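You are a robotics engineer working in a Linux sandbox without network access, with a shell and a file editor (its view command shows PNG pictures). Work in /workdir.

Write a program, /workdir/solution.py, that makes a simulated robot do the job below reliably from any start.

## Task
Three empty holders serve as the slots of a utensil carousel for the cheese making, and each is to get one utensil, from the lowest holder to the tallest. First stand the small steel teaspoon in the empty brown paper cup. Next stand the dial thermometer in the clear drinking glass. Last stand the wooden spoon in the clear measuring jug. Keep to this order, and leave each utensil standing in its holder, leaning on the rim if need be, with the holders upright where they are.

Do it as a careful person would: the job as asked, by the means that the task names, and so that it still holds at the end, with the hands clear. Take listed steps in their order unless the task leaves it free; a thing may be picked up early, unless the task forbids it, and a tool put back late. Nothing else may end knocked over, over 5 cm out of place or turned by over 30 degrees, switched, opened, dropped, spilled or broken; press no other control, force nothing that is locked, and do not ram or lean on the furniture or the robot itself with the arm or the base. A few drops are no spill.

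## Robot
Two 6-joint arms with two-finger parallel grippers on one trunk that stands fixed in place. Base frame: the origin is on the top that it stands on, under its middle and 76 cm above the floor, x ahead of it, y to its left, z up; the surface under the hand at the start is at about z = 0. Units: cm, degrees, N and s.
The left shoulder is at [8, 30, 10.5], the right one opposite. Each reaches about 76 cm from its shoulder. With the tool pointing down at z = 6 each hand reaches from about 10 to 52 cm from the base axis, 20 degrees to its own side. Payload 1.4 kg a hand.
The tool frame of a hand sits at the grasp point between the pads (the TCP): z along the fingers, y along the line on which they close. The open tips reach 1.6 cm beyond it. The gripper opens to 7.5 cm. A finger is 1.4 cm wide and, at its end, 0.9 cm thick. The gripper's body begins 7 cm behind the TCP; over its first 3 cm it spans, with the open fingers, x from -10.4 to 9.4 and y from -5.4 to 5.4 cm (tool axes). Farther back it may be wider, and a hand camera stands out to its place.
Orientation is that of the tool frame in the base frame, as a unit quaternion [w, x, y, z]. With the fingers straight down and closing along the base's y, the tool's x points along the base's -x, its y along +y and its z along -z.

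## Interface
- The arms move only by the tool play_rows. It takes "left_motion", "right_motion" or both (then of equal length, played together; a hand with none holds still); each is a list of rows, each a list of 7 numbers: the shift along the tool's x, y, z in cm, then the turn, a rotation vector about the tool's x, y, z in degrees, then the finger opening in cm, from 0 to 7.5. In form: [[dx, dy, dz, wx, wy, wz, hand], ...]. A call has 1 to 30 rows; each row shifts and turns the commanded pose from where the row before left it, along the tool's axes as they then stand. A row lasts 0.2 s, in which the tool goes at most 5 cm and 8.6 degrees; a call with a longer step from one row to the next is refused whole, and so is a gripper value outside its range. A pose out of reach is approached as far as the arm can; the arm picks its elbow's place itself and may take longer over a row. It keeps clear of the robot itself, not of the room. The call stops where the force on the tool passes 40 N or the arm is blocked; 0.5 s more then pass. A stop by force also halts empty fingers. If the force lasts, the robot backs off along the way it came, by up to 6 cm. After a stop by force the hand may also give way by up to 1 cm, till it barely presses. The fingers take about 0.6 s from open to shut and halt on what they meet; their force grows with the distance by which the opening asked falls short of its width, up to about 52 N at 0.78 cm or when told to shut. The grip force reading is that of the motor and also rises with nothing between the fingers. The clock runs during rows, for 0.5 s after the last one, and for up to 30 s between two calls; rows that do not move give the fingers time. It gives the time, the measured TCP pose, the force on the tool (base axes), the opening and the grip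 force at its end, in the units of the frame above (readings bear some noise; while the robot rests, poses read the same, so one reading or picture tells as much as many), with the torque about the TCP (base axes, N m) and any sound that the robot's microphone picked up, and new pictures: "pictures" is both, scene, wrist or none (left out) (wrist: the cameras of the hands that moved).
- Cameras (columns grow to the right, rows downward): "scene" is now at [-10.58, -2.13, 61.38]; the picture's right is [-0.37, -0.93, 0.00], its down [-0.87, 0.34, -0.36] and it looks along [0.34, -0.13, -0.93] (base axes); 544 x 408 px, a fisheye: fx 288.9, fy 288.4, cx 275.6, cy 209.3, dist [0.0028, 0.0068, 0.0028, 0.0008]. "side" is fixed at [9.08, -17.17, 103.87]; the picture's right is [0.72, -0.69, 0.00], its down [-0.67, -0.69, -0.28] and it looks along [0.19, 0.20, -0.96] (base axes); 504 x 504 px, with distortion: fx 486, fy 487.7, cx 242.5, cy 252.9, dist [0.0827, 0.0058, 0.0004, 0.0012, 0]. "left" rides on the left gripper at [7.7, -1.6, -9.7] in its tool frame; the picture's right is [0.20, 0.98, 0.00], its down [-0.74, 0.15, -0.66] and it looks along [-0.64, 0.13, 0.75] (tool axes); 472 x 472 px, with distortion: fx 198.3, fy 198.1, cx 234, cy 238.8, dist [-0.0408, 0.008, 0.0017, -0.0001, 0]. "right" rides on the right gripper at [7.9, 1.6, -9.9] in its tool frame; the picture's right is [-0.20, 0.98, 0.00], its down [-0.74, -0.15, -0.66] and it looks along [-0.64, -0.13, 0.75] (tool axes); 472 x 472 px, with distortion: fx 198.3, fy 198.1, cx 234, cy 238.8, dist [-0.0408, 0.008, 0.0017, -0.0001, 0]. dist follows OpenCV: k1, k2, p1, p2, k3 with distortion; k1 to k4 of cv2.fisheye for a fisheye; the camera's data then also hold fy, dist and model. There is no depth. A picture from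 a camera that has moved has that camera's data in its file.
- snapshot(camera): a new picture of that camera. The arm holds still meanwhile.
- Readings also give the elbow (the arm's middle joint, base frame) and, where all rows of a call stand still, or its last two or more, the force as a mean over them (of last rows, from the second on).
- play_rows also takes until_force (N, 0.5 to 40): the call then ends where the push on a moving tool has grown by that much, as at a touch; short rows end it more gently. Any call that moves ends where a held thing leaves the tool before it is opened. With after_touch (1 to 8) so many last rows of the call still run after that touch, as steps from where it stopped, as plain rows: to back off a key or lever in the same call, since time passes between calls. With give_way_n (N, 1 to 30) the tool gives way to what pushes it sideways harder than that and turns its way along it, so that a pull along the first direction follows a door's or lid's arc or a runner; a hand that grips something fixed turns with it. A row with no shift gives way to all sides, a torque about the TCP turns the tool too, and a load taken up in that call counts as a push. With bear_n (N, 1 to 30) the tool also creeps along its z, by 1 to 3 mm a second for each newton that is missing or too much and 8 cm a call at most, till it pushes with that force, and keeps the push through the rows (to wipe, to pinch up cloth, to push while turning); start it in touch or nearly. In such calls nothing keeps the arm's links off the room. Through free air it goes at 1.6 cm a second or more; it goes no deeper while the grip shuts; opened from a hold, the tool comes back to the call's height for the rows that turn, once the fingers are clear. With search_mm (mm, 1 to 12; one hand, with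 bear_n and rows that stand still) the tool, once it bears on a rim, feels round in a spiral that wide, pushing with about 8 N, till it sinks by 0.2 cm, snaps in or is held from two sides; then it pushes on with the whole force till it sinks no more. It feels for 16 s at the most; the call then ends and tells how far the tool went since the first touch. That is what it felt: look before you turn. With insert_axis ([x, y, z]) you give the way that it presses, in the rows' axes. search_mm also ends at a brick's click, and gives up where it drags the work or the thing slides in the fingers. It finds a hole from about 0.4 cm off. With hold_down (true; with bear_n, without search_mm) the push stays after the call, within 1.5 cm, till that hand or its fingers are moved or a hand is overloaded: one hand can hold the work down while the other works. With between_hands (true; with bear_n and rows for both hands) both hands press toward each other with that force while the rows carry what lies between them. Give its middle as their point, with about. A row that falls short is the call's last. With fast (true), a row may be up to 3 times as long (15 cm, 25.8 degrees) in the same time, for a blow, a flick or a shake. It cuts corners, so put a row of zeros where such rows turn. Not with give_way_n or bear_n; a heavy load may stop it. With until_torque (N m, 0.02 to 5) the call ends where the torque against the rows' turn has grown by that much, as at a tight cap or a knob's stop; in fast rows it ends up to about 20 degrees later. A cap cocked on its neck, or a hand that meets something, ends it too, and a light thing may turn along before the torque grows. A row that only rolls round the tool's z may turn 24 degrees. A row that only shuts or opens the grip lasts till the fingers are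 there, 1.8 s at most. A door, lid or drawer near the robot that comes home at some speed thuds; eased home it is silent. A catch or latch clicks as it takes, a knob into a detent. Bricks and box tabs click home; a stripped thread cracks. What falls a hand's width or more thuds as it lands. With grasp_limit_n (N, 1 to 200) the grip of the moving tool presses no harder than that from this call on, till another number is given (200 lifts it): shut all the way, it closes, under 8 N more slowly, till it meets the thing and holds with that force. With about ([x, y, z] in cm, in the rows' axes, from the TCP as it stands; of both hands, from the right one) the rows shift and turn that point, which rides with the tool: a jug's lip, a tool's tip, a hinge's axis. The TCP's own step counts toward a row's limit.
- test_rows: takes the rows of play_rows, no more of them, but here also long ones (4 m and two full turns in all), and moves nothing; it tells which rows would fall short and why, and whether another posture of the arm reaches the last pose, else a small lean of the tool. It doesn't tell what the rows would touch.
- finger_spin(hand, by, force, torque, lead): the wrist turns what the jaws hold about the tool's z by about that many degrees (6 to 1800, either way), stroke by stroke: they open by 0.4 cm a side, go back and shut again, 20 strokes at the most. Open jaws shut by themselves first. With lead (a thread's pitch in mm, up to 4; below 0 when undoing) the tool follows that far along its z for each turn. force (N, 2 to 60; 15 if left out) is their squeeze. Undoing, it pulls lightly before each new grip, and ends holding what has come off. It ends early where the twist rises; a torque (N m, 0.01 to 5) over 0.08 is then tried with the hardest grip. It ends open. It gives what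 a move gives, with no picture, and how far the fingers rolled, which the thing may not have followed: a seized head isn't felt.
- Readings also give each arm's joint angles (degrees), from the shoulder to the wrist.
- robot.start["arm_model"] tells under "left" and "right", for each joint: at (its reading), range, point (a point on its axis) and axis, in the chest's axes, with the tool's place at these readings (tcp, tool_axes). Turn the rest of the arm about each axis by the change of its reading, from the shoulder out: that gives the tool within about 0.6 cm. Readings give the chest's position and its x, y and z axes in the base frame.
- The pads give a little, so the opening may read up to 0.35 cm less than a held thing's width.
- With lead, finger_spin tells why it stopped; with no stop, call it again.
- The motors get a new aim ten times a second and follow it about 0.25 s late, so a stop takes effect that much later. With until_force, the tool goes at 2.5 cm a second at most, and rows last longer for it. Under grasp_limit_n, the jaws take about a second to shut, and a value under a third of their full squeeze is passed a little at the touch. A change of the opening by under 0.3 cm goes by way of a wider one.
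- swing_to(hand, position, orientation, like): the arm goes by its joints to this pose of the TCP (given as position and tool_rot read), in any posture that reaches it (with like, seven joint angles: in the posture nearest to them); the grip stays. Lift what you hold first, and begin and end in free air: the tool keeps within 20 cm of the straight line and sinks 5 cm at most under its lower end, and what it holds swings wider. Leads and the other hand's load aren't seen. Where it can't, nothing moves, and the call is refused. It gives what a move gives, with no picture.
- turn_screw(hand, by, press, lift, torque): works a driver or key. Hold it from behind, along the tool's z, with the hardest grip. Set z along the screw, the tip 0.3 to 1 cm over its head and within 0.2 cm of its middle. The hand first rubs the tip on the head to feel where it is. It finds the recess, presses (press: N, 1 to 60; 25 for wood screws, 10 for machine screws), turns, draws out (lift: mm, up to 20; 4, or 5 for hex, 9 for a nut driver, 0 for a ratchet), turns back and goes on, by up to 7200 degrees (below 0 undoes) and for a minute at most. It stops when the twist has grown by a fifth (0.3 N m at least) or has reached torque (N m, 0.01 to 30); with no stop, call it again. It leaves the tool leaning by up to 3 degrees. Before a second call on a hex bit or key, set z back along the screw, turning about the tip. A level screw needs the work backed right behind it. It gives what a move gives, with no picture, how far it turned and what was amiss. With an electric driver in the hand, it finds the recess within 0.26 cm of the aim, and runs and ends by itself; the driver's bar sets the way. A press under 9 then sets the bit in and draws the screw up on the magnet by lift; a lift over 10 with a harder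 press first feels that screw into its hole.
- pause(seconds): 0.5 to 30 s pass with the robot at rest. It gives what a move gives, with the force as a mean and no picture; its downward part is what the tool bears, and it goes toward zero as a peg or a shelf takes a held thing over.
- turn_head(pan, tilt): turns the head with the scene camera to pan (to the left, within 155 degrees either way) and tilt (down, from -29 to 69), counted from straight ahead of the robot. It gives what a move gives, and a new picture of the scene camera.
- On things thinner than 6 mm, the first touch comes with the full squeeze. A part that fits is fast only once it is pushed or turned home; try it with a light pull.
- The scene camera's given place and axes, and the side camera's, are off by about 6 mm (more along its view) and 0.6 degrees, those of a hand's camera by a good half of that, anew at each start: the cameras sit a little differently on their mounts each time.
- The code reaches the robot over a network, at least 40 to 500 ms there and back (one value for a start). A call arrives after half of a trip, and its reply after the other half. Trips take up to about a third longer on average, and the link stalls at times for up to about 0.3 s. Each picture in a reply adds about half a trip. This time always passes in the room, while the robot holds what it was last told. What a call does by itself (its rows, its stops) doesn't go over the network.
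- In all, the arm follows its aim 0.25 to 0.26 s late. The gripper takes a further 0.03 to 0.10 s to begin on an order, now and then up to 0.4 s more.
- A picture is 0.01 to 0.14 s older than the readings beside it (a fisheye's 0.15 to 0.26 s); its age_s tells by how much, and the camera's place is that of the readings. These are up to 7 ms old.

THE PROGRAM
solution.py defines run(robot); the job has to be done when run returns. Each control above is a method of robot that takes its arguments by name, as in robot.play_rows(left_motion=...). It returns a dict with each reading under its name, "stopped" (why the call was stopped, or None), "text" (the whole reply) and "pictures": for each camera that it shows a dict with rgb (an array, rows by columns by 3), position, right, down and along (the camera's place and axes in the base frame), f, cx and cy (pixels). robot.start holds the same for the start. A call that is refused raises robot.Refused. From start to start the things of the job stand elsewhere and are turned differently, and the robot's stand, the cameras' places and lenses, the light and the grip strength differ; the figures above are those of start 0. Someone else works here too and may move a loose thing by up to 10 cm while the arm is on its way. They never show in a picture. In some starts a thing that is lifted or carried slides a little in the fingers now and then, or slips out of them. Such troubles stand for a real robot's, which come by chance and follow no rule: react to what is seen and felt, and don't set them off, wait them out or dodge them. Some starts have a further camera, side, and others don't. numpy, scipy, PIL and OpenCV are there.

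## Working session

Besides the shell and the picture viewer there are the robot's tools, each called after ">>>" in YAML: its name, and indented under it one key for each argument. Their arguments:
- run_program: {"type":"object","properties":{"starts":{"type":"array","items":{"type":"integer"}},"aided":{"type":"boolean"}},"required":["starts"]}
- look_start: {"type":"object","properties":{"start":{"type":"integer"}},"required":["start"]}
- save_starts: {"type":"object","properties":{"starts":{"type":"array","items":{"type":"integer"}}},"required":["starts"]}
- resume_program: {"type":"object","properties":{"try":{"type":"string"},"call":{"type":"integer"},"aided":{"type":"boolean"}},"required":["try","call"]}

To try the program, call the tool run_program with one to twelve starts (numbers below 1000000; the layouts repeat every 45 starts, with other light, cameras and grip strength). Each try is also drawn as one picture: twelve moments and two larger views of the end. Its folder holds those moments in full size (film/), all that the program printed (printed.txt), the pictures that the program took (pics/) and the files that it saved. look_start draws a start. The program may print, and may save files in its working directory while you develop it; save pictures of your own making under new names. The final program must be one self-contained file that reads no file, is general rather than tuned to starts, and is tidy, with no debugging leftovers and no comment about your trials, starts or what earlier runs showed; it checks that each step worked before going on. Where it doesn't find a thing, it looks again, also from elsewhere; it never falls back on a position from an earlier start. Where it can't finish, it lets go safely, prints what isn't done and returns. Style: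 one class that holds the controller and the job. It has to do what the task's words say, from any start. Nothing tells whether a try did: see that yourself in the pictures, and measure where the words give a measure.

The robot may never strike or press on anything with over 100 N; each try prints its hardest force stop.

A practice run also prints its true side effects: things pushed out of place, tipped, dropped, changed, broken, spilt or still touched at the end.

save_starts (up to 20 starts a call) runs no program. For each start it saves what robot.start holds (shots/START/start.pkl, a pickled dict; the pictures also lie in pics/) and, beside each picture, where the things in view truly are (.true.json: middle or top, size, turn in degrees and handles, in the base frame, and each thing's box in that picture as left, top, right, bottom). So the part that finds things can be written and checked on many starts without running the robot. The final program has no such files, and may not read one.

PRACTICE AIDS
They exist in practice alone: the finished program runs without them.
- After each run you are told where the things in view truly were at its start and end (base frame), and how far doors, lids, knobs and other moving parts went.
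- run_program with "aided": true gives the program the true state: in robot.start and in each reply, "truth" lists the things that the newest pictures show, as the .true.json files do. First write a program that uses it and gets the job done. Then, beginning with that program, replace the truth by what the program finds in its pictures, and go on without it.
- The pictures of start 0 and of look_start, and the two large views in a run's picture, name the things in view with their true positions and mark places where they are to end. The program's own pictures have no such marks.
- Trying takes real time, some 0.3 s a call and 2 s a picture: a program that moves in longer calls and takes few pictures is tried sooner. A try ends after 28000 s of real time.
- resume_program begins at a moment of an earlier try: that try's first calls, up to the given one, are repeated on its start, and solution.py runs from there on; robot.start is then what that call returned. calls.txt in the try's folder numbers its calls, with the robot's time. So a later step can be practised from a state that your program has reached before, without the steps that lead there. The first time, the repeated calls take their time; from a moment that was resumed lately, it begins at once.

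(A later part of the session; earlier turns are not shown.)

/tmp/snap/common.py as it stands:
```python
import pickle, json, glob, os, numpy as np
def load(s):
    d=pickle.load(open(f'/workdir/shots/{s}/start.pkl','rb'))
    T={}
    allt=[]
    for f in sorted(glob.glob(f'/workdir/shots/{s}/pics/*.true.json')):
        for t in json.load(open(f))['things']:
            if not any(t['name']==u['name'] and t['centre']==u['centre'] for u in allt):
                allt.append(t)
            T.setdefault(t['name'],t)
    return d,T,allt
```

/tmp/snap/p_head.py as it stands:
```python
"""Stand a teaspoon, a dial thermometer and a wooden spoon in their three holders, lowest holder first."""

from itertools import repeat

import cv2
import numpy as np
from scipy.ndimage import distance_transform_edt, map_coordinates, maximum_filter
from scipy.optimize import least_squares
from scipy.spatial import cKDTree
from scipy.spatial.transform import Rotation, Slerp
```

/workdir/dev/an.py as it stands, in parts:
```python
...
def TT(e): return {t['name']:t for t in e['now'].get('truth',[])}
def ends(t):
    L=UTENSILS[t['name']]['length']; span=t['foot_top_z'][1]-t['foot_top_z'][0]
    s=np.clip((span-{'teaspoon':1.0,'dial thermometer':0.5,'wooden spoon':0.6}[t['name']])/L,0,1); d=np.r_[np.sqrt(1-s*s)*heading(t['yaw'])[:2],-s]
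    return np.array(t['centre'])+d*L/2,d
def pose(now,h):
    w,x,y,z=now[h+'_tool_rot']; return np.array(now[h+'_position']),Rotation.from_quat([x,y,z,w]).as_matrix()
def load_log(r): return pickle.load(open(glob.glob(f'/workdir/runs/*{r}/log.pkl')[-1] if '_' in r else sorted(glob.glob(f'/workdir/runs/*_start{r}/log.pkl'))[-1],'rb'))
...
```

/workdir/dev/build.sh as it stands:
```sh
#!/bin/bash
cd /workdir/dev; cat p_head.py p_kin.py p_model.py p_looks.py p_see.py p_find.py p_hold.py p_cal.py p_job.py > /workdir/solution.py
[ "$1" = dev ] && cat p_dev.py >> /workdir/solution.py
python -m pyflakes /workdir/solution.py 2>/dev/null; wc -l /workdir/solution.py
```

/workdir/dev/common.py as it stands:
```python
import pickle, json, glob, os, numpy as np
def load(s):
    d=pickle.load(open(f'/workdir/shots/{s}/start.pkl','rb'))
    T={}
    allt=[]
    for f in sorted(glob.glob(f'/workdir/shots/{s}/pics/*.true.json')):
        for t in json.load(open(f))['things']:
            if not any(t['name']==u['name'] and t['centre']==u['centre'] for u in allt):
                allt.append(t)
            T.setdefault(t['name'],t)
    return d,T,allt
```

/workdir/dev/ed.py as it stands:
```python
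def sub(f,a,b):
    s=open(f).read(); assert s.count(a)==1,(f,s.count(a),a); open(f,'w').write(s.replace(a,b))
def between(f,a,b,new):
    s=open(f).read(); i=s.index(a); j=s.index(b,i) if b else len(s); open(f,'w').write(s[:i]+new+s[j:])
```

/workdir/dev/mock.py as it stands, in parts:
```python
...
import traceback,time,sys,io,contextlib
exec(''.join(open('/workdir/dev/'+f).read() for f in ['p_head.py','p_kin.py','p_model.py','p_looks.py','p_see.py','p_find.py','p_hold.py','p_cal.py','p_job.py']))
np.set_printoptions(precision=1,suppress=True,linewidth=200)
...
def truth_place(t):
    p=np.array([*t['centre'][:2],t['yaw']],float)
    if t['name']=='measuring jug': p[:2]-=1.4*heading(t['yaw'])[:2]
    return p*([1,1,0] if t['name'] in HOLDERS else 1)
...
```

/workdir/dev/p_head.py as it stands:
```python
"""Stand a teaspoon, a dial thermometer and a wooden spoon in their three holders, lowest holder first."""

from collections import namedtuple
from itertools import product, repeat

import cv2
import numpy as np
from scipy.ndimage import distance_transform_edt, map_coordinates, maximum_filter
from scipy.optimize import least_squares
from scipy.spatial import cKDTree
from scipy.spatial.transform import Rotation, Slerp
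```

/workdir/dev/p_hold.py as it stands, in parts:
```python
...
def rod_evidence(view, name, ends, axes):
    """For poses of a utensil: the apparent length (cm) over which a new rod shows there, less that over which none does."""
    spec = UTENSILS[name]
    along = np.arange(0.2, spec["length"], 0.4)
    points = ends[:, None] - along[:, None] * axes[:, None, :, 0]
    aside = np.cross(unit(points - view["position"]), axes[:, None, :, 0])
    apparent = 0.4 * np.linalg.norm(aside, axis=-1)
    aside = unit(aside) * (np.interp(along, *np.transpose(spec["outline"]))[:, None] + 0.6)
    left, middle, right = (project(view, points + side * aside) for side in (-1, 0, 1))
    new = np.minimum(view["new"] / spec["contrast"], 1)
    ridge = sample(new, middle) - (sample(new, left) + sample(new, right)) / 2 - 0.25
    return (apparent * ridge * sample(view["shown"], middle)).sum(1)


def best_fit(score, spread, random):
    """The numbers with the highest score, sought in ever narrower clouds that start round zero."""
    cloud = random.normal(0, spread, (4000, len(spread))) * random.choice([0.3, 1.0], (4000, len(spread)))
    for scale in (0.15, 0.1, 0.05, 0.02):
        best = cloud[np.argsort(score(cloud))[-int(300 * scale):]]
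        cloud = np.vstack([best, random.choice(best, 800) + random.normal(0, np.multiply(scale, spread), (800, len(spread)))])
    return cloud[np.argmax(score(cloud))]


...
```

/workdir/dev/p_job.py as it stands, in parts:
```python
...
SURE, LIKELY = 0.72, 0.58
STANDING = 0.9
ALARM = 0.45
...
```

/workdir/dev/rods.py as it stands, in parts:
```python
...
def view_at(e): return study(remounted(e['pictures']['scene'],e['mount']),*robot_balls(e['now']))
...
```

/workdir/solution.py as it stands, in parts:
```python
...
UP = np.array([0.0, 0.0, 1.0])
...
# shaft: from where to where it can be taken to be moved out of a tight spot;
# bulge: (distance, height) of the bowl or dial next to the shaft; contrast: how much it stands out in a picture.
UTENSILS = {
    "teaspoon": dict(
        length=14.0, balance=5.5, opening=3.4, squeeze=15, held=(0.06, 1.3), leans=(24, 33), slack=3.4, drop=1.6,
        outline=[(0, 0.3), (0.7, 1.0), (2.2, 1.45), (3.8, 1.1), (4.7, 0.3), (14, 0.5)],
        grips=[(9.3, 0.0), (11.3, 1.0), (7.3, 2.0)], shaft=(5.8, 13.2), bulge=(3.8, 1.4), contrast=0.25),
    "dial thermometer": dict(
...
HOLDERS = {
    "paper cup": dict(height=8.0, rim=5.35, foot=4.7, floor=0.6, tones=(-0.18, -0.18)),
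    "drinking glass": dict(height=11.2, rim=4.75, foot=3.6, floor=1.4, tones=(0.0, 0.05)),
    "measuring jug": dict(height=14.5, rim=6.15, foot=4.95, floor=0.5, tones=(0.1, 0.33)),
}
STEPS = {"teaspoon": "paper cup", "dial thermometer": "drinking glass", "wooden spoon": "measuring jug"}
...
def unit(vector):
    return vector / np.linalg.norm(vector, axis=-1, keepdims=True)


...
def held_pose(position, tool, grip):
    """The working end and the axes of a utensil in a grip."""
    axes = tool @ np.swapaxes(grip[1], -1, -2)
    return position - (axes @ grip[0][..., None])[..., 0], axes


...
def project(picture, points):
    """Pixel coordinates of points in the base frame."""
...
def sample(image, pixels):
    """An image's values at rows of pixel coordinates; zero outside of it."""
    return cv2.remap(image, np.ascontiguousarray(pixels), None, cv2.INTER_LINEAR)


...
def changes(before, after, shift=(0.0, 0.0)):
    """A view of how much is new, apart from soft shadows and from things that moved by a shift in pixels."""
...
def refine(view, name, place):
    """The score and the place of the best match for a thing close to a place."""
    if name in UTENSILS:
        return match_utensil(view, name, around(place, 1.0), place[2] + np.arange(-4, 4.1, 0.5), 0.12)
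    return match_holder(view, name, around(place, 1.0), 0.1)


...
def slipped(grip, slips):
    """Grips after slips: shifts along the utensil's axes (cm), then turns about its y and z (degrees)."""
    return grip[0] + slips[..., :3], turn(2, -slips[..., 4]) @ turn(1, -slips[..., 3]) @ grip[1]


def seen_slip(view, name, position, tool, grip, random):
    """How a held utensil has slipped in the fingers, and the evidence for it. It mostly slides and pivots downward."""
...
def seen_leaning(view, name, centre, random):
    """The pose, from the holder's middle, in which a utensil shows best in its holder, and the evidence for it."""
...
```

```bash
cd /workdir/dev; cat r3.py; echo ------; cat an3.py; echo -----; cat rods.py; echo ----; cat ed.py; ls /workdir/runs | tr '\n' ' '
```

```text
from rods import *
from multiprocessing import Pool
def chg(before,after,shift,off,fn):
    lg=lambda v: np.log(np.exp(v['logs'])-8+off)
    shown=before['shown']*after['shown']; a,b=lg(before),lg(after)
    moved=cv2.warpAffine(a,np.c_[np.eye(2),shift],shown.shape[::-1]); am=[]
    for ch in (b-a,b-moved):
        sh=cv2.medianBlur(np.uint8(np.clip(128.5+100*ch*shown[...,None],0,255)),35)/np.float32(100)-1.28
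        am.append(np.sqrt(((ch-sh)**2).mean(2)))
    return dict(after,shown=cv2.erode(shown,np.ones((3,3))),new=np.float32(fn(np.min(am,0))))
V=[(8,lambda m:np.minimum(m/0.12,1)),(8,lambda m:np.minimum(m/0.25,1)),(8,lambda m:1.3*m/(m+0.12)),(50,lambda m:np.minimum(m/0.1,1)),(50,lambda m:np.minimum(m/0.18,1)),(50,lambda m:1.4*m/(m+0.1)),(150,lambda m:1.4*m/(m+0.07)),(150,lambda m:np.minimum(m/0.12,1))]
def one(f):
    L=pickle.load(open(f,'rb')); rng=np.random.default_rng(0); out=[]; prev=None; T={}
    for i,e in enumerate(L):
        T=dict(T,**TT(e))
        if e['tag']=='look' and e['caller']=='clear_view' and i>12:
            b=view_at(e)
            nxt=[x for x in L[i+1:i+6] if x['tag']=='standing']
            if prev is not None:
                a,T0=prev
                for n,H in STEPS.items():
                    if e['held']: continue
                    top=UP*HOLDERS[H]['height']; c0=refine(a,H,truth_place(T0[H])*[1,1,0])[1]; c1=refine(b,H,truth_place(T[H])*[1,1,0])[1]
                    pos=bool(nxt) and nxt[0]['name']==n and any(x['tag']=='inside' for x in L[max(0,i-8):i])
                    if not pos and T0.get(n,T.get(n))['centre'][2]>3: continue
                    out.append((n,'pos' if pos else 'neg',[seen_leaning(chg(a,b,project(b,c1+top)-project(b,c0+top),*v),n,c1,rng)[1] for v in V],f[-16:-8],i))
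            prev=b,T
        if e['tag']=='look' and e['caller']=='aim' and e['held'] and prev:
            h,n,g=e['held']; T1=TT(e); b=view_at(e); p,R=pose(e['now'],h); es=[]; evs=[]
            if n not in T1: continue
            for v in V:
                s,ev=seen_slip(chg(prev[0],b,(0,0),*v),n,p,R,g,rng); d=held_pose(p,R,slipped(g,s))
                es.append(np.linalg.norm(d[0]-ends(T1[n])[0])); evs.append(ev)
            out+=[(n,'err',es,f[-16:-8],i),(n,'ev',evs,f[-16:-8],i)]
    return out
if __name__=='__main__':
    with Pool(2) as p: O=sum(p.map(one,sorted(glob.glob('/workdir/runs/017*/log.pkl'))),[])
    np.set_printoptions(precision=1)
    for n in STEPS:
        for k,fn in (('pos',np.min),('pos',np.mean),('neg',np.max),('ev',np.min),('err',np.mean),('err',np.max)):
            X=np.array([o[2] for o in O if o[0]==n and o[1]==k])
            if len(X): print(n[:4],k,fn.__name__,len(X),fn(X,0))
------
from an import *
for r in sys.argv[1:]:
    L=load_log(r); o='== '+r; mx={}
    for i,e in enumerate(L):
        now=e['now']; T=TT(e); tag=e['tag']
        if tag=='look': caller=e['caller']
        if tag=='choose': o+='\n %.0fs c%.1f'%(now['clock'],e['cost'])
        elif tag=='gripped': h=e['hand']; o+=f' GRIP {h[0]} {e["name"][:4]} w{now[h+"_grip_width"]} z{(now[h+"_position"]-e["target"])[2]:.1f}'
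        elif tag=='insertion': o+=' i%.1f'%e['cost']
        elif tag=='slip':
            h,n,g=e['held']; p,R=pose(now,h); o+=f' S{e["evidence"]:.1f}[{e["slip"][0]:.1f},{e["slip"][3]:.0f}]'
            if n in T: d=held_pose(p,R,slipped(g,e['slip'])); o+='e%.1f'%np.linalg.norm(d[0]-d[1][:,0]*UTENSILS[n]['length']/2-T[n]['centre'])
        elif tag=='inside': o+=' IN%.1f'%(now[e["hand"]+"_position"]-e["target"])[2]
        elif tag=='standing': o+=f' ST{e["evidence"]:.1f}'
        elif tag=='shifts':
            mx[caller]=max(mx.get(caller,0),max(e['shifts']))
            if max(e['shifts'])>0.45: o+=f' ALARM{i}:{caller[:4]},{e["names"][np.argmax(e["shifts"])][:4]}{max(e["shifts"]):.2f}'
        elif tag=='line_up' and e['score']<0.55: o+=' LU%.2f'%e['score']
        elif tag=='slide' and not e['ok'] and not e['force']: o+=' MISS%.1f'%np.linalg.norm(e['miss'])
        elif tag=='find':
            n=e['name']
            if 0.52<e["score"]<0.76 or (n in HOLDERS and e['score']<0.68): o+=f' f{i}:{n[:3]}{e["score"]:.2f}'
            if e['score']>0.68 and n in T and np.linalg.norm((e['place']-truth_place(T[n]))[:2])>1.5: o+=f' OFF{i}:{n[:3]}'
    print(o,{k[:4]:round(float(v),2) for k,v in mx.items()})
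-----
from an import *
def view_at(e): return study(remounted(e['pictures']['scene'],e['mount']),*robot_balls(e['now']))
def pairs(r,callers):
    L=load_log(r); base=None
    for i,e in enumerate(L):
        if e['tag']!='look': continue
        if e['caller'] in callers and base is not None:
            yield i,L,e,base
        if e['caller']=='survey': base=e
----
def sub(f,a,b):
    s=open(f).read(); assert s.count(a)==1,(f,s.count(a),a); open(f,'w').write(s.replace(a,b))
def between(f,a,b,new):
    s=open(f).read(); i=s.index(a); j=s.index(b,i) if b else len(s); open(f,'w').write(s[:i]+new+s[j:])
004_start0 005_start0 005_start3 006_start0 006_start3 007_start0 007_start3 008_start0 008_start1 008_start4 008_start5 008_start6 011_start100 011_start101 011_start102 012_start0 012_start102 012_start5 013_start102 014_start102 015_start102 016_start102 017_start100 017_start101 017_start102 017_start103 017_start104 017_start105 018_start102 019_start102 020_start102 021_start106 021_start107 021_start108 021_start109 021_start110 021_start111 021_start112 021_start113 022_start100 022_start110 022_start112 022_start114 022_start115 022_start116 022_start117 022_start118 022_start119 022_start120 023_start101 023_start112 023_start119 
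```

```bash
cd /workdir/dev; cat an.py | head -40; cat > r4.py <<'E'
from rods import *
from multiprocessing import Pool
import solution as S
def make(fn):
    def rod(view, name, ends, axes):
        spec = UTENSILS[name]
        along = np.arange(0.2, spec["length"], 0.4)
        points = ends[:, None] - along[:, None] * axes[:, None, :, 0]
        aside = np.cross(unit(points - view["position"]), axes[:, None, :, 0])
        apparent = 0.4 * np.linalg.norm(aside, axis=-1)
        aside = unit(aside) * (np.interp(along, *np.transpose(spec["outline"]))[:, None] + 0.6)
        px = [project(view, points + side * aside) for side in (-1, 0, 1)]
        l,m,r=(sample(view["new"],p)/spec["contrast"] for p in px)
        return (apparent * (fn(l,m,r)-0.25) * sample(view["shown"], px[1])).sum(1)
    return rod
c=lambda x:np.minimum(x,1)
V=[lambda l,m,r:c(m)-(c(l)+c(r))/2,
   lambda l,m,r:np.clip(m-(l+r)/2,-1,1),
   lambda l,m,r:np.clip((m-(l+r)/2)/(1+0.25*(l+r)),-1,1),
   lambda l,m,r:np.clip((m-(l+r)/2)/(0.7+0.5*(l+r)),-1,1),
   lambda l,m,r:np.clip(m-np.maximum(l,r),-1,1),
   lambda l,m,r:np.clip((m-np.maximum(l,r))/(0.7+0.5*np.maximum(l,r)),-1,1),
   lambda l,m,r:(m-(l+r)/2)/np.maximum(np.maximum(m,np.maximum(l,r)),1),
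   ]
def one(f):
    L=pickle.load(open(f,'rb')); rng=np.random.default_rng(0); out=[]; prev=None; T={}
    if '022_start117' in f: L=L[:120]
    for i,e in enumerate(L):
        T=dict(T,**TT(e))
        if e['tag']=='look' and e['caller']=='clear_view' and i>12:
            b=view_at(e)
            nxt=[x for x in L[i+1:i+6] if x['tag']=='standing']
            if prev is not None and np.allclose(prev[0]['along'],b['along'],atol=0.01):
                a,T0=prev
                for n,H in STEPS.items():
                    if e['held'] or H not in T0 or H not in T: continue
                    top=UP*HOLDERS[H]['height']; c0=refine(a,H,truth_place(T0[H])*[1,1,0])[1]; c1=refine(b,H,truth_place(T[H])*[1,1,0])[1]
                    pos=bool(nxt) and nxt[0]['name']==n and any(x['tag']=='inside' for x in L[max(0,i-12):i])
                    if not pos and (n not in T or T0.get(n,T.get(n))['centre'][2]>3 or T[n]['centre'][2]>3): continue
                    ch=changes(a,b,project(b,c1+top)-project(b,c0+top)); r=[]
                    for v in V:
                        S.rod_evidence=make(v); r.append(seen_leaning(ch,n,c1,rng)[1])
                    out.append((n,'pos' if pos else 'neg',r,f[-20:-8],i))
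            prev=b,T
        if e['tag']=='look' and e['caller']=='aim' and e['held'] and prev:
            h,n,g=e['held']; T1=TT(e); b=view_at(e); p,R=pose(e['now'],h); es=[]; evs=[]
            if n not in T1: continue
            ch=changes(prev[0],b)
            for v in V:
                S.rod_evidence=make(v)
                s,ev=seen_slip(ch,n,p,R,g,rng); d=held_pose(p,R,slipped(g,s))
                es.append(np.linalg.norm(d[0]-ends(T1[n])[0])); evs.append(ev)
            out+=[(n,'err',es,f[-20:-8],i),(n,'ev',evs,f[-20:-8],i)]
    return out
if __name__=='__main__':
    F=sorted(glob.glob('/workdir/runs/017*/log.pkl')+glob.glob('/workdir/runs/02[12]*/log.pkl'))
    with Pool(2) as p: O=sum(p.map(one,F,1),[])
    pickle.dump(O,open('/tmp/r4.pkl','wb'))
    np.set_printoptions(precision=1,suppress=True)
    for n in STEPS:
        for k,fn in (('pos',np.min),('pos',np.mean),('neg',np.max),('ev',np.min),('err',np.mean),('err',np.max)):
            X=np.array([o[2] for o in O if o[0]==n and o[1]==k])
            if len(X): print(n[:4],k,fn.__name__,len(X),fn(X,0))
E
./build.sh; export OMP_NUM_THREADS=1 OPENBLAS_NUM_THREADS=1; time python r4.py
```

```text
from data import *
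np.set_printoptions(precision=1,suppress=True,linewidth=220)
def TT(e): return {t['name']:t for t in e['now'].get('truth',[])}
def ends(t):
    L=UTENSILS[t['name']]['length']; span=t['foot_top_z'][1]-t['foot_top_z'][0]
    s=np.clip((span-{'teaspoon':1.0,'dial thermometer':0.5,'wooden spoon':0.6}[t['name']])/L,0,1); d=np.r_[np.sqrt(1-s*s)*heading(t['yaw'])[:2],-s]
    return np.array(t['centre'])+d*L/2,d
def pose(now,h):
    w,x,y,z=now[h+'_tool_rot']; return np.array(now[h+'_position']),Rotation.from_quat([x,y,z,w]).as_matrix()
def load_log(r): return pickle.load(open(glob.glob(f'/workdir/runs/*{r}/log.pkl')[-1] if '_' in r else sorted(glob.glob(f'/workdir/runs/*_start{r}/log.pkl'))[-1],'rb'))
if __name__=='__main__':
    L=load_log(sys.argv[1]); lo,hi=(float(a) for a in (sys.argv[2:4] or (0,1e9))); o=''
    for i,e in enumerate(L):
        now=e['now']; T=TT(e); tag=e['tag']
        if not lo<=now['clock']<=hi: continue
        if tag=='look':
            o+=f'\n{i} {now["clock"]:.0f} {e["caller"][:6]}'
            if e['held'] and e['held'][1] in T:
                h,n,g=e['held']; p,R=pose(now,h); A=R@g[1].T; tip,d=ends(T[n]); o+=f' w{now[h+"_grip_width"]} tiperr {(tip-(p-A@g[0]))@A}'
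        elif tag=='find':
            n=e['name']; o+=f' {n[:3]} {e["score"]:.2f}'
            if e['score']>0.68 and n in T: o+=f'({np.linalg.norm((e["place"]-truth_place(T[n]))[:2]):.1f})'
        elif tag=='shifts': o+=' sh'+','.join('%.2f'%s for s in e['shifts'])
        elif tag=='line_up': d=e['seen']-e['place']; o+=f' lu {e["score"]:.2f} a{d@heading(e["place"][2]):.1f} l{d@heading(e["place"][2]+90):.1f} y{d[2]:.0f}'
        elif tag=='choose': o+=' | c%.1f (%.1f %.1f %.1f)'%(e['cost'],e['pick'],e['setting'],e['direct'])
        elif tag=='insertion': o+=' i%.1f'%e['cost']
        elif tag=='slide': o+=f' {"T" if e["force"] else "s"}{"" if e["ok"] else "!"}{np.linalg.norm(e["miss"]):.1f}/{np.linalg.norm(e["turn"]):.0f}'
        elif tag=='gripped': h=e['hand']; o+=f' GRIP {h[0]} {e["name"][:4]} w{now[h+"_grip_width"]} d{now[h+"_position"]-e["target"]}'
        elif tag=='slip': o+=f' SLIP {e["evidence"]:.1f} {e["slip"]}'
        elif tag=='seen_grip': o+=f' sg {e["evidence"]:.1f} {e["slide"]} {e["turn"]}'
        elif tag=='inside': o+=f' IN d{now[e["hand"]+"_position"]-e["target"]}'
        elif tag=='standing':
            o+=f' STAND {e["evidence"]:.1f} az{np.degrees(np.arctan2(e["axis"][1],e["axis"][0])):.0f}'
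            if e['name'] in T: t=T[e['name']]; o+=f'/{t["yaw"]} z{t["foot_top_z"]}'
    print(o)
1276 /workdir/solution.py
teas pos min 13 [2.3 2.3 2.3 2.3 2.3 2.3 2.2]
teas pos mean 13 [3.7 3.7 3.7 3.7 3.7 3.7 3.7]
teas neg max 22 [1.1 1.1 1.1 1.1 1.1 1.1 1.1]
teas ev min 18 [1.6 1.5 1.5 1.6 1.5 1.6 1.6]
teas err mean 18 [1.5 1.5 1.5 1.5 1.5 1.4 1.5]
teas err max 18 [3.1 3.2 3.3 3.  3.  3.2 2.9]
dial pos min 19 [2.7 2.7 2.7 2.7 2.7 2.7 2.7]
dial pos mean 19 [9.4 9.4 9.3 9.4 9.4 9.4 9.4]
dial neg max 59 [0.7 0.7 0.7 0.7 0.7 0.7 0.7]
dial ev min 23 [5.2 5.2 5.2 5.2 5.2 5.2 5.2]
dial err mean 23 [2. 2. 2. 2. 2. 2. 2.]
dial err max 23 [3.7 3.8 3.7 3.7 3.9 3.8 3.8]
wood pos min 19 [3.3 3.3 3.3 3.3 3.3 3.3 3.3]
wood pos mean 19 [13.5 13.5 13.5 13.5 13.5 13.5 13.5]
wood neg max 94 [1.  1.4 1.1 1.3 0.8 1.5 1.3]
wood ev min 31 [0. 0. 0. 0. 0. 0. 0.]
wood err mean 31 [1.2 1.3 1.3 1.3 1.3 1.3 1.3]
wood err max 31 [1.9 2.  1.9 1.9 2.  2.  2. ]
real	5m6.119s
user	8m49.920s
sys	0m14.798s
```

```bash
cd /workdir/dev; head -20 data.py; python an3.py 117 | cut -c1-400 | head -5; python - <<'E'
import pickle,numpy as np
O=pickle.load(open('/tmp/r4.pkl','rb'))
for o in O:
    if (o[1]=='neg' and o[2][0]>0.5) or (o[1]=='pos' and o[2][0]<3.5) or (o[1]=='ev' and o[2][0]<2): print(o[0][:4],o[1],np.round(o[2][0],1),o[3:])
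E
```

```text
from common import *
import cv2, time, sys
exec(''.join(open('/workdir/dev/'+f).read() for f in ['p_head.py','p_kin.py','p_model.py','p_looks.py','p_see.py','p_find.py','p_hold.py','p_cal.py']))
np.set_printoptions(precision=2,suppress=True,linewidth=200)
def joints(now,hand): return (np.array(now[hand+'_joint angles'])[[0,1,3,4,5,6]]-[0,0,0,0,90,0])*SENSE[hand]
def robot_balls(now):
    parts=[arm_balls(h,joints(now,h),hand_balls(h,now[h+'_grip_width'])) for h in HANDS]
    C=[p[0] for p in parts]; R=[p[1] for p in parts]
    c,r=stand_balls(); C.append(c); R.append(r)
    return np.vstack(C),np.concatenate(R)
def truth_place(t):
    p=np.array([*t['centre'][:2],t['yaw']],float)
    if t['name']=='measuring jug': p[:2]-=1.4*heading(t['yaw'])[:2]
    return p
def cases(kind='all'):
    if kind in('all','shots'):
        for s in sorted(int(x) for x in os.listdir('/workdir/shots')):
            d,T,A=load(s); yield f's{s}',d,T
    if kind in('all','logs'):
        for f in sorted(glob.glob('/workdir/runs/*/log.pkl')):
== 117 f12:dri0.74
 26s c0.4 GRIP r teas w0.61 z0.2 i0.0 S3.5[-0.2,3]e0.7 IN0.1 f49:dri0.72 ST0.9 f63:tea0.59
 118s c2.3 LU0.26 f88:tea0.60
 183s c5.0 LU0.25 f113:tea0.59
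 250s c7.1 LU0.26 f138:tea0.57
teas pos 3.2 ('017_start104', 65)
teas ev 2.0 ('021_start106', 108)
teas ev 1.6 ('021_start106', 112)
dial pos 2.7 ('021_start107', 116)
teas pos 2.5 ('021_start108', 112)
dial neg 0.7 ('021_start110', 53)
wood neg 1.0 ('021_start110', 53)
teas pos 2.6 ('021_start111', 79)
teas ev 1.6 ('022_start100', 65)
teas pos 3.5 ('022_start100', 75)
dial neg 0.6 ('022_start110', 81)
teas ev 1.6 ('022_start112', 51)
teas pos 3.1 ('022_start112', 65)
teas pos 3.3 ('022_start115', 155)
teas pos 2.3 ('022_start116', 78)
teas ev 1.7 ('022_start118', 75)
teas neg 1.1 ('022_start120', 59)
dial neg 0.6 ('022_start120', 104)
wood ev 0.0 ('022_start120', 266)
wood pos 3.3 ('022_start120', 276)
```

```bash
cd /workdir/dev; cat > r5.py <<'E'
from rods import *
from multiprocessing import Pool
def slim(v): return {k:x for k,x in v.items() if k not in('lines','tones')}
def one(f):
    L=pickle.load(open(f,'rb')); out=[]; prev=None; T={}
    if '022_start117' in f: L=L[:120]
    for i,e in enumerate(L):
        T=dict(T,**TT(e))
        if e['tag']=='look' and e['caller']=='clear_view':
            b=view_at(e)
            nxt=[x for x in L[i+1:i+12] if x['tag']=='standing']
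            if prev is not None and np.allclose(prev[0]['along'],b['along'],atol=0.01):
                a,T0=prev
                for n,H in STEPS.items():
                    if e['held'] or H not in T0 or H not in T or not nxt: continue
                    top=UP*HOLDERS[H]['height']; c0=refine(a,H,truth_place(T0[H])*[1,1,0])[1]; c1=refine(b,H,truth_place(T[H])*[1,1,0])[1]
                    pos=bool(nxt) and nxt[0]['name']==n and any(x['tag']=='inside' for x in L[max(0,i-12):i])
                    if not pos and (n not in T or T0.get(n,T.get(n))['centre'][2]>3 or T[n]['centre'][2]>3): continue
                    ch=changes(a,b,project(b,c1+top)-project(b,c0+top))
                    ch={k:(np.float16(x) if k in('new','shown') else x) for k,x in ch.items() if k not in('lines','tones','logs','rgb')}
                    out.append(dict(n=n,kind='pos' if pos else 'neg',view=ch,c=c1,f=f[-20:-8],i=i,t=T.get(n)))
            prev=b,T
        if e['tag']=='look' and e['caller']=='aim' and e['held'] and prev:
            h,n,g=e['held']; T1=TT(e); b=view_at(e); p,R=pose(e['now'],h)
            if n not in T1: continue
            ch=changes(prev[0],b)
            ch={k:(np.float16(x) if k in('new','shown') else x) for k,x in ch.items() if k not in('lines','tones','logs','rgb')}
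            out.append(dict(n=n,kind='slip',view=ch,p=p,R=R,g=g,t=T1[n],f=f[-20:-8],i=i))
    return out
if __name__=='__main__':
    F=sorted(glob.glob('/workdir/runs/017*/log.pkl')+glob.glob('/workdir/runs/02[12]*/log.pkl'))
    with Pool(2) as p: O=sum(p.map(one,F,1),[])
    pickle.dump(O,open('/tmp/r5.pkl','wb')); print(len(O))
E
cat > r4.py <<'E'
from rods import *
from multiprocessing import Pool
import data as S
def make(fn):
    def rod(view, name, ends, axes):
        spec = UTENSILS[name]
        along = np.arange(0.2, spec["length"], 0.4)
        points = ends[:, None] - along[:, None] * axes[:, None, :, 0]
        aside = np.cross(unit(points - view["position"]), axes[:, None, :, 0])
        apparent = 0.4 * np.linalg.norm(aside, axis=-1)
        aside = unit(aside) * (np.interp(along, *np.transpose(spec["outline"]))[:, None] + 0.6)
        px = [project(view, points + side * aside) for side in (-1, 0, 1)]
        l,m,r=(sample(view["new"],p)/spec["contrast"] for p in px)
        return (apparent * (fn(l,m,r)-0.25) * sample(view["shown"], px[1])).sum(1)
    return rod
c=lambda x:np.minimum(x,1)
V=[lambda l,m,r:c(m)-(c(l)+c(r))/2,
   lambda l,m,r:np.clip(m-(l+r)/2,-1,1),
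   lambda l,m,r:np.clip((m-(l+r)/2)/(0.7+0.5*(l+r)),-1,1),
   lambda l,m,r:np.clip((m-np.maximum(l,r))/(0.7+0.5*np.maximum(l,r)),-1,1),
   lambda l,m,r:(m-(l+r)/2)/np.maximum(np.maximum(m,np.maximum(l,r)),1),
   ]
O=pickle.load(open('/tmp/r5.pkl','rb'))
def one(k):
    o=O[k]; rng=np.random.default_rng(0); v=dict(o['view']); v['new']=np.float32(v['new']); v['shown']=np.float32(v['shown']); n=o['n']; r=[]; es=[]
    for fn in V:
        S.rod_evidence=make(fn)
        if o['kind']=='slip':
            s,ev=seen_slip(v,n,o['p'],o['R'],o['g'],rng); d=held_pose(o['p'],o['R'],slipped(o['g'],s))
            es.append(np.linalg.norm(d[0]-d[1][:,0]*UTENSILS[n]['length']/2-o['t']['centre'])); r.append(ev)
        else: r.append(seen_leaning(v,n,o['c'],rng)[1])
    return [(n,o['kind'],r,o['f'],o['i'])]+([(n,'err',es,o['f'],o['i'])] if es else [])
if __name__=='__main__':
    with Pool(2) as p: R=sum(p.map(one,range(len(O)),4),[])
    pickle.dump(R,open('/tmp/r4.pkl','wb'))
    np.set_printoptions(precision=1,suppress=True)
    for n in STEPS:
        for k,fn in (('pos',np.min),('pos',np.mean),('neg',np.max),('neg',np.mean),('slip',np.min),('err',np.mean),('err',np.max)):
            X=np.array([o[2] for o in R if o[0]==n and o[1]==k])
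            if len(X): print(n[:4],k,fn.__name__,len(X),fn(X,0))
    for o in R:
        if (o[1]=='neg' and max(o[2])>1.0) or (o[1]=='pos' and min(o[2])<2.6): print(o[0][:4],o[1],np.round(o[2],1),o[3:])
E
export OMP_NUM_THREADS=1 OPENBLAS_NUM_THREADS=1; time python r5.py; time python r4.py
```

```text
273
teas pos min 21 [0.9 4.  3.8 2.9 2.5]
teas pos mean 21 [3.5 6.1 6.  5.7 4.8]
teas neg max 13 [0.2 0.2 0.4 0.4 0.2]
teas neg mean 13 [0.  0.  0.1 0.1 0. ]
teas slip min 32 [1.5 1.8 2.  0.6 1.4]
teas err mean 32 [1.  0.8 0.9 0.9 0.9]
teas err max 32 [3.1 2.6 3.7 3.  3. ]
dial pos min 19 [3.2 3.5 4.  3.2 3.3]
dial pos mean 19 [ 9.6 12.2 12.7 12.3 10.8]
dial neg max 45 [-0.4 -0.4 -0.4 -0.4 -0.4]
dial neg mean 45 [-0.9 -0.9 -0.9 -1.  -0.9]
dial slip min 23 [5.5 6.8 6.9 6.4 5.7]
dial err mean 23 [0.9 0.9 0.8 1.2 0.7]
dial err max 23 [2.8 1.8 2.2 4.8 1.5]
wood pos min 19 [3.4 3.4 4.4 4.1 3.4]
wood pos mean 19 [13.6 15.6 16.  15.6 14.6]
wood neg max 70 [-0.5 -0.5 -0.4 -0.6 -0.5]
wood neg mean 70 [-1.5 -1.5 -1.4 -1.5 -1.5]
wood slip min 31 [0. 0. 0. 0. 0.]
wood err mean 31 [0.6 0.6 0.6 0.7 0.6]
wood err max 31 [1.8 2.1 2.1 2.2 2. ]
teas pos [2.3 6.5 6.7 6.6 5.2] ('017_start105', 51)
teas pos [2.4 5.1 4.6 4.1 3.5] ('021_start109', 51)
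teas pos [2.5 4.8 4.  2.9 2.9] ('022_start116', 78)
teas pos [0.9 4.3 4.2 3.8 2.5] ('022_start117', 47)
real	0m30.257s
user	0m48.878s
sys	0m5.472s

real	2m16.611s
user	4m6.079s
sys	0m18.846s
```

```bash
cd /workdir/dev; python - <<'E'
from ed import *
between('p_hold.py','    left, middle, right = (project(view, points + side * aside)','\n\ndef best_fit','''    left, middle, right = (sample(view["new"], project(view, points + side * aside)) for side in (-1, 0, 1))
    ridge = np.clip((middle - (left + right) / 2) / spec["contrast"], -1, 1) - 0.25
    return (apparent * ridge * sample(view["shown"], project(view, points))).sum(1)
''')
sub('p_job.py','STANDING = 0.9','STANDING = 1.3')
E
python an3.py 116 120 115 | cut -c1-700; cat > v9.py <<'E'
from rods import *
ims=[]
for a in sys.argv[1:]:
    r,i=a.split(':'); L=load_log(r); i=int(i)
    while L[i]['tag']!='look': i-=1
    ims.append(L[i]['pictures']['scene']['rgb'])
while len(ims)%3: ims.append(ims[0]*0)
cv2.imwrite('/tmp/v9.png',np.vstack([np.hstack(ims[k:k+3]) for k in range(0,len(ims),3)])[...,::-1])
E
```

```text
== 116 f6:mea0.71 f8:mea0.76 f10:woo0.60 f12:woo0.63 f14:woo0.61 f16:woo0.66 f18:woo0.66 f26:mea0.73 f27:woo0.63
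 68s c0.6 ALARM39:come,teas0.53 f44:mea0.73 f45:woo0.63
 99s c0.6 LU0.48 GRIP l teas w0.59 z-0.1 i0.2 S2.0[0.5,-2]e1.2 IN0.2 f81:mea0.74 ST2.3 f83:woo0.62
 165s c4.2 GRIP l dial w0.24 z-0.2 MISS11.9 f108:mea0.74 ST-1.0 f110:woo0.63
 212s c3.5 GRIP l dial w0.25 z-0.3 i0.6 S11.0[-0.2,-3]e1.6 IN-0.1 f146:mea0.76 ST9.9 f148:woo0.68
 279s c4.7 GRIP l wood w1.0 z0.3 f184:mea0.75 ST-1.9 f186:woo0.58
 369s c0.8 GRIP l wood w1.0 z0.4 MISS0.2 f216:mea0.76 ST-1.9 f218:woo0.52 f222:woo0.72 f226:woo0.63
 455s c0.8 GRIP l wood w1.01 z0.4 MISS0.4 f253:mea0.76 ST-1.9 f259:woo0.73
 511s c4.7 GRIP l wood w1.0 z-0.6 f296:mea0.75 ST-1.9 f298:woo0.57 f302:woo0.71 OFF302:woo OFF306:woo
 614s c0.9 GRIP l wood w1.05 z0.3 i0.7 S8.0[-0.9,1]e1.1 S8.0[-0.0,0]e1.3 IN-0.0 f347:mea0.76 ST8.8 {'come': 0.53, 'pick': 0.13, 'aim': 0.15, 'set_': 0.1}
== 120 f5:dri0.55 f7:dri0.54 f9:dri0.71 f11:dri0.51 f13:dri0.49 OFF14:dri f16:mea0.68 f18:mea0.69 f20:mea0.66 f22:mea0.74 f26:woo0.61 f28:woo0.59 f30:woo0.56 f32:woo0.53 f36:tea0.58 f38:tea0.62 f40:tea0.71 f42:tea0.59 f44:tea0.62 f49:dri0.59 f51:dri0.70 f53:dri0.59 f55:dri0.61 f57:dri0.51 OFF58:dri f60:mea0.70 f61:woo0.56 f63:woo0.56 f65:woo0.54
 233s c0.7 ALARM83:come,teas0.70 f87:dri0.65 f89:dri0.61 f91:dri0.60 f93:dri0.62 f95:dri0.46 OFF96:dri f98:mea0.65 f101:woo0.54 f103:woo0.60 f106:tea0.56 f108:tea0.58 f112:tea0.58 f114:tea0.58
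 353s c3.9 GRIP l teas w0.12 z0.4 f149:dri0.65 f151:dri0.52 f153:dri0.73 f155:mea0.70 ST0.2 f157:woo0.57 f159:woo0.55 f161:woo0.57
 473s c0.2 GRIP l teas w0.13 z0.5 i0.0 S4.9[0.4,3]e0.8 IN0.0 f202:dri0.69 f203:mea0.65 ST4.4 f205:woo0.63
 527s c3.7 GRIP l dial w0.23 z-0.1 i0.6 S11.4[-0.3,-2]e0.4 IN-0.0 f240:dri0.66 f241:mea0.61 ST7.3 f243:woo0.63
 594s c4.5 GRIP l wood w1.02 z-0.0 i3.1 S0.0[0.0,-0]e0.4 IN-0.0 f278:dri0.65 f279:mea0.69 ST3.3 {'come': 0.7, 'pick': 0.04, 'aim': 0.28, 'set_': 0.06}
== 115
 27s c9.5 LU0.20
 58s c4.5 GRIP r teas w0.48 z0.1 ALARM59:come,drin0.54 iinf ST-0.0 OFF84:woo
 146s c4.0 GRIP r teas w0.68 z0.2 ST-0.0
 212s c2.7 GRIP l teas w0.57 z0.4 i0.0 S3.1[-0.0,4]e0.3 IN0.0 ST3.3
 273s c0.6 GRIP r dial w0.22 z0.2 i0.1 S10.3[-0.3,0]e0.5 IN0.0 ST12.6
 331s c0.7 GRIP l wood w1.03 z0.1 i0.3 S14.0[-0.7,1]e0.3 S14.0[0.0,0]e0.3 IN0.1 ST14.8 {'come': 0.54, 'pick': 0.11, 'aim': 0.08, 'set_': 0.08}
```

```bash
cd /workdir/dev; python v9.py 116:27 116:186 116:298 120:5 120:49 120:203
```

```text
(no output)
```

View /tmp/v9.png

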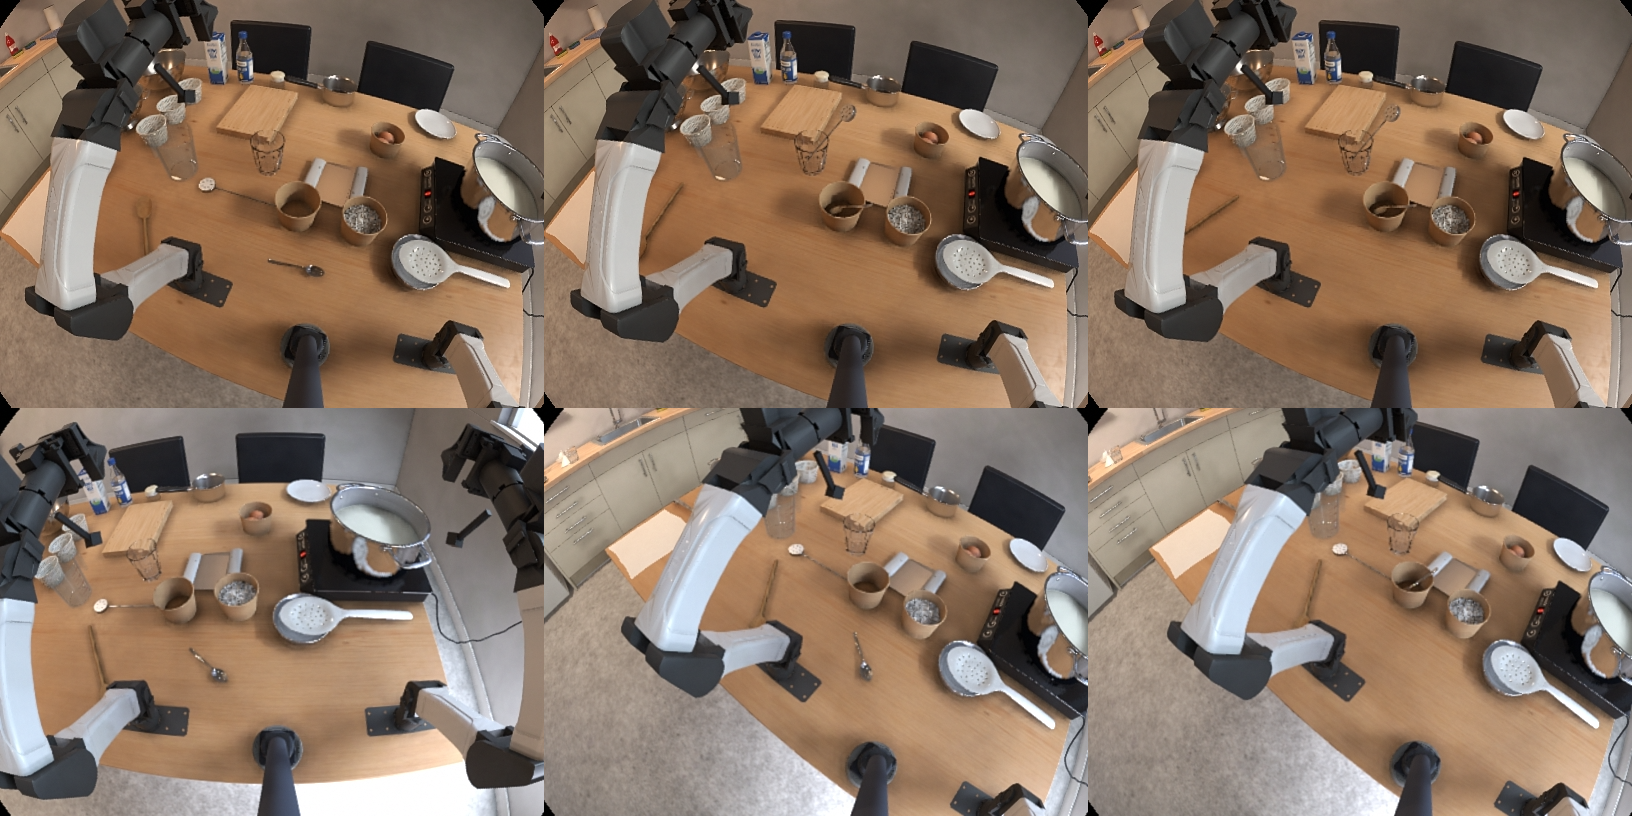

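```bash
cd /workdir/dev; cat > pk2.py <<'E'
from data import *
LAY=[]
for s in range(45):
    d,T,A=load(s); LAY.append((s,T))
for s,T in sorted(LAY,key=lambda a:a[1]['drinking glass']['centre'][1] if 'drinking glass' in a[1] else 0):
    print(s,' '.join('%s %3.0f,%3.0f'%(n[:3],*T[n]['centre'][:2])+(',%4.0f'%T[n]['yaw'] if n in UTENSILS else '') if n in T else n[:3]+' --' for n in [*HOLDERS,*UTENSILS]))
E
python pk2.py; grep -n "def load" -A14 common.py
```

```text
21 pap  37,-33 dri  52,-25 mea  50,  2 tea  22,-38,-158 dia  38,-15, -90 woo  20, -7,  45
23 pap  37,-33 dri  48,-15 mea  46,  7 tea  20,-44,-156 dia  38,-15, -90 woo  17, -7, 107
39 pap  37,-23 dri  53,-12 mea  52, 14 tea  22,-10, -31 dia  38, -5, -90 woo  25, 13,  99
2 pap  37,-23 dri  52,-12 mea  50,  8 tea  29,-13, 167 dia  37, 12,  96 woo  19, 14, 106
19 pap  32,-18 dri  49,-10 mea  45, 23 tea  21, -5,-140 dia  34, -0, -90 woo  11, 12, 173
0 pap  30,-17 dri  45, -9 mea  45, 10 tea  10,-10,  56 dia  32, 15,  85 woo  21,  8,-100
8 pap  37,-18 dri  53, -9 mea  43, 24 tea  22,-24,   9 dia  38, -0, -90 woo  21,  2, 129
41 pap  37,-18 dri  52, -9 mea  48, 14 tea  24,-17, -61 dia  38, -0, -90 woo  20,  5,-120
1 pap  37,-23 dri  39, -9 mea  51, 12 tea  27,-26,  88 dia  37, 18,  84 woo  19,  9,  88
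37 pap  37,-23 dri  54, -9 mea  50, 13 tea  20,-17,  34 dia  38, -5, -90 woo  20,  6, -58
18 pap  37,-23 dri  45, -9 mea  48, 15 tea  22,-30,  59 dia  32, 20,  83 woo  18,  9, 109
24 pap  28,-18 dri  47, -8 mea  43, 10 tea  12, -8, -74 dia  31, 11, -86 woo  24, 10, -90
43 pap  37,-18 dri  54, -8 mea  48, 14 tea  23,-23, -49 dia  38, -0, -90 woo  26, 13,  79
9 pap  31,-20 dri  46, -8 mea  44,  8 tea  13,-14,-150 dia  28, 14, 104 woo  18, 15, -90
10 pap  37,-18 dri  51, -8 mea  51,  9 tea  20, -6,  90 dia  38, -0, -90 woo  19, 13, 148
38 pap  27,-18 dri  52, -8 mea  47, 22 tea  24, -8,   3 dia  48,  7,   7 woo  24, 12, 121
44 pap  37,-33 dri  54, -8 mea  42,  8 tea  21,-36,-113 dia  42,-12, -92 woo  19,-13, -25
27 pap  37,-23 dri  51, -7 mea  50, 12 tea  23,-23, -41 dia  38, -5, -90 woo  22, 12, -49
22 pap  32,-18 dri  46, -6 mea  46, 12 tea  14, -5, 132 dia  34, -0, -90 woo  20, 21,  96
33 pap  37,-23 dri  52, -6 mea  44, 17 tea  26,-29, -78 dia  38, -5, -90 woo  21, 12,  97
35 pap  32,-18 dri  47, -4 mea  43, 14 tea  18, -9, -95 dia  34, -0, -90 woo  23, 20,-106
4 pap  32,-18 dri  44, -4 mea  43, 14 tea  16,-22, 172 dia  34, -0, -90 woo  21,  7, -69
11 pap  37,-13 dri  49, -4 mea  50, 17 tea  20,-19,  29 dia  20,  3,-154 woo  19, 18,   9
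34 pap  28, -6 dri  52, -4 mea  51, 14 tea  13,-10,-169 dia  38,  5, -90 woo  21, 17,  70
3 pap  36,-20 dri  49, -3 mea  50, 17 tea  22, -8, 105 dia  38, -0, -90 woo  27, 22,  88
7 pap  33,-20 dri  49, -3 mea  50, 14 tea  21,-19, -87 dia  37,  4, -98 woo  16, 14, 163
17 pap  37,-13 dri  50, -3 mea  50, 23 tea  18,-15, -98 dia  38,  5, -90 woo  18, 10, -92
32 pap  36,-10 dri  51, -3 mea  51, 18 tea  19,-17, 167 dia  38, 10, -92 woo  17, 16,  89
13 pap  37,-13 dri  53, -2 mea  48, 18 tea  22, -4,-178 dia  38,  5, -90 woo  22, 18, 105
14 pap  37,-13 dri  52,  0 mea  48, 18 tea  24,-18,-127 dia  38,  5, -90 woo  21, 12, -36
12 pap  37,-13 dri  54,  0 mea  52, 22 tea  20,-16, -35 dia  37, 25,  83 woo  24, 16,-106
6 pap  32,-14 dri  51,  0 mea  51, 18 tea  18,-17,  96 dia  36,  8, -80 woo  22, 16,-103
25 pap  27,-18 dri  41,  1 mea  41, 20 tea   6,-15, 116 dia  28, -0, -90 woo   6, 12, 180
5 pap  37,-13 dri  50,  1 mea  51, 26 tea  14,-17,-106 dia  37, 25,  95 woo  23, 14, -78
15 pap  37,-13 dri  53,  2 mea  48, 18 tea  20, -0,-175 dia  38,  5, -90 woo  19, 15, -25
36 pap  37,-13 dri  53,  3 mea  52, 23 tea  15,-10,  61 dia  38,  5, -90 woo  20, 14,-111
20 pap  37,-13 dri  48,  3 mea  51, 20 tea  16, -3,  88 dia  38, 18,  88 woo  24, 23, 106
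16 pap  37,-13 dri  52,  3 mea  48, 18 tea  23,-17, -45 dia  38,  5, -90 woo  24, 15,  57
29 pap  37,-13 dri  54,  3 mea  48, 18 tea  19,-14,-148 dia  38,  5, -90 woo  22, 12, 136
28 pap  32,-18 dri  45,  5 mea  43, 22 tea  17,-19,-174 dia  34, -0, -90 woo  22, 14,  71
40 pap  37, -3 dri  51, 11 mea  50, 31 tea  16, -7,  72 dia  25, 31, 137 woo  18, 16,-177
26 pap  32, 12 dri  46, 25 mea  37, 52 tea  18,  8, -87 dia  34, 30, -90 woo  11, 47,  37
42 pap  37, 17 dri  53, 26 mea  51, 55 tea  14, 14, 101 dia  38, 35, -90 woo  18, 53, 139
30 pap  37, 27 dri  52, 40 mea  45, 66 tea  20, 17,-131 dia  38, 45, -90 woo  19, 48,-147
31 pap  37, 27 dri  53, 40 mea  52, 62 tea  25, 16,  75 dia  38, 45, -90 woo  17, 55, 139
2:def load(s):
3-    d=pickle.load(open(f'/workdir/shots/{s}/start.pkl','rb'))
4-    T={}
5-    allt=[]
6-    for f in sorted(glob.glob(f'/workdir/shots/{s}/pics/*.true.json')):
7-        for t in json.load(open(f))['things']:
8-            if not any(t['name']==u['name'] and t['centre']==u['centre'] for u in allt):
9-                allt.append(t)
10-            T.setdefault(t['name'],t)
11-    return d,T,allt
```

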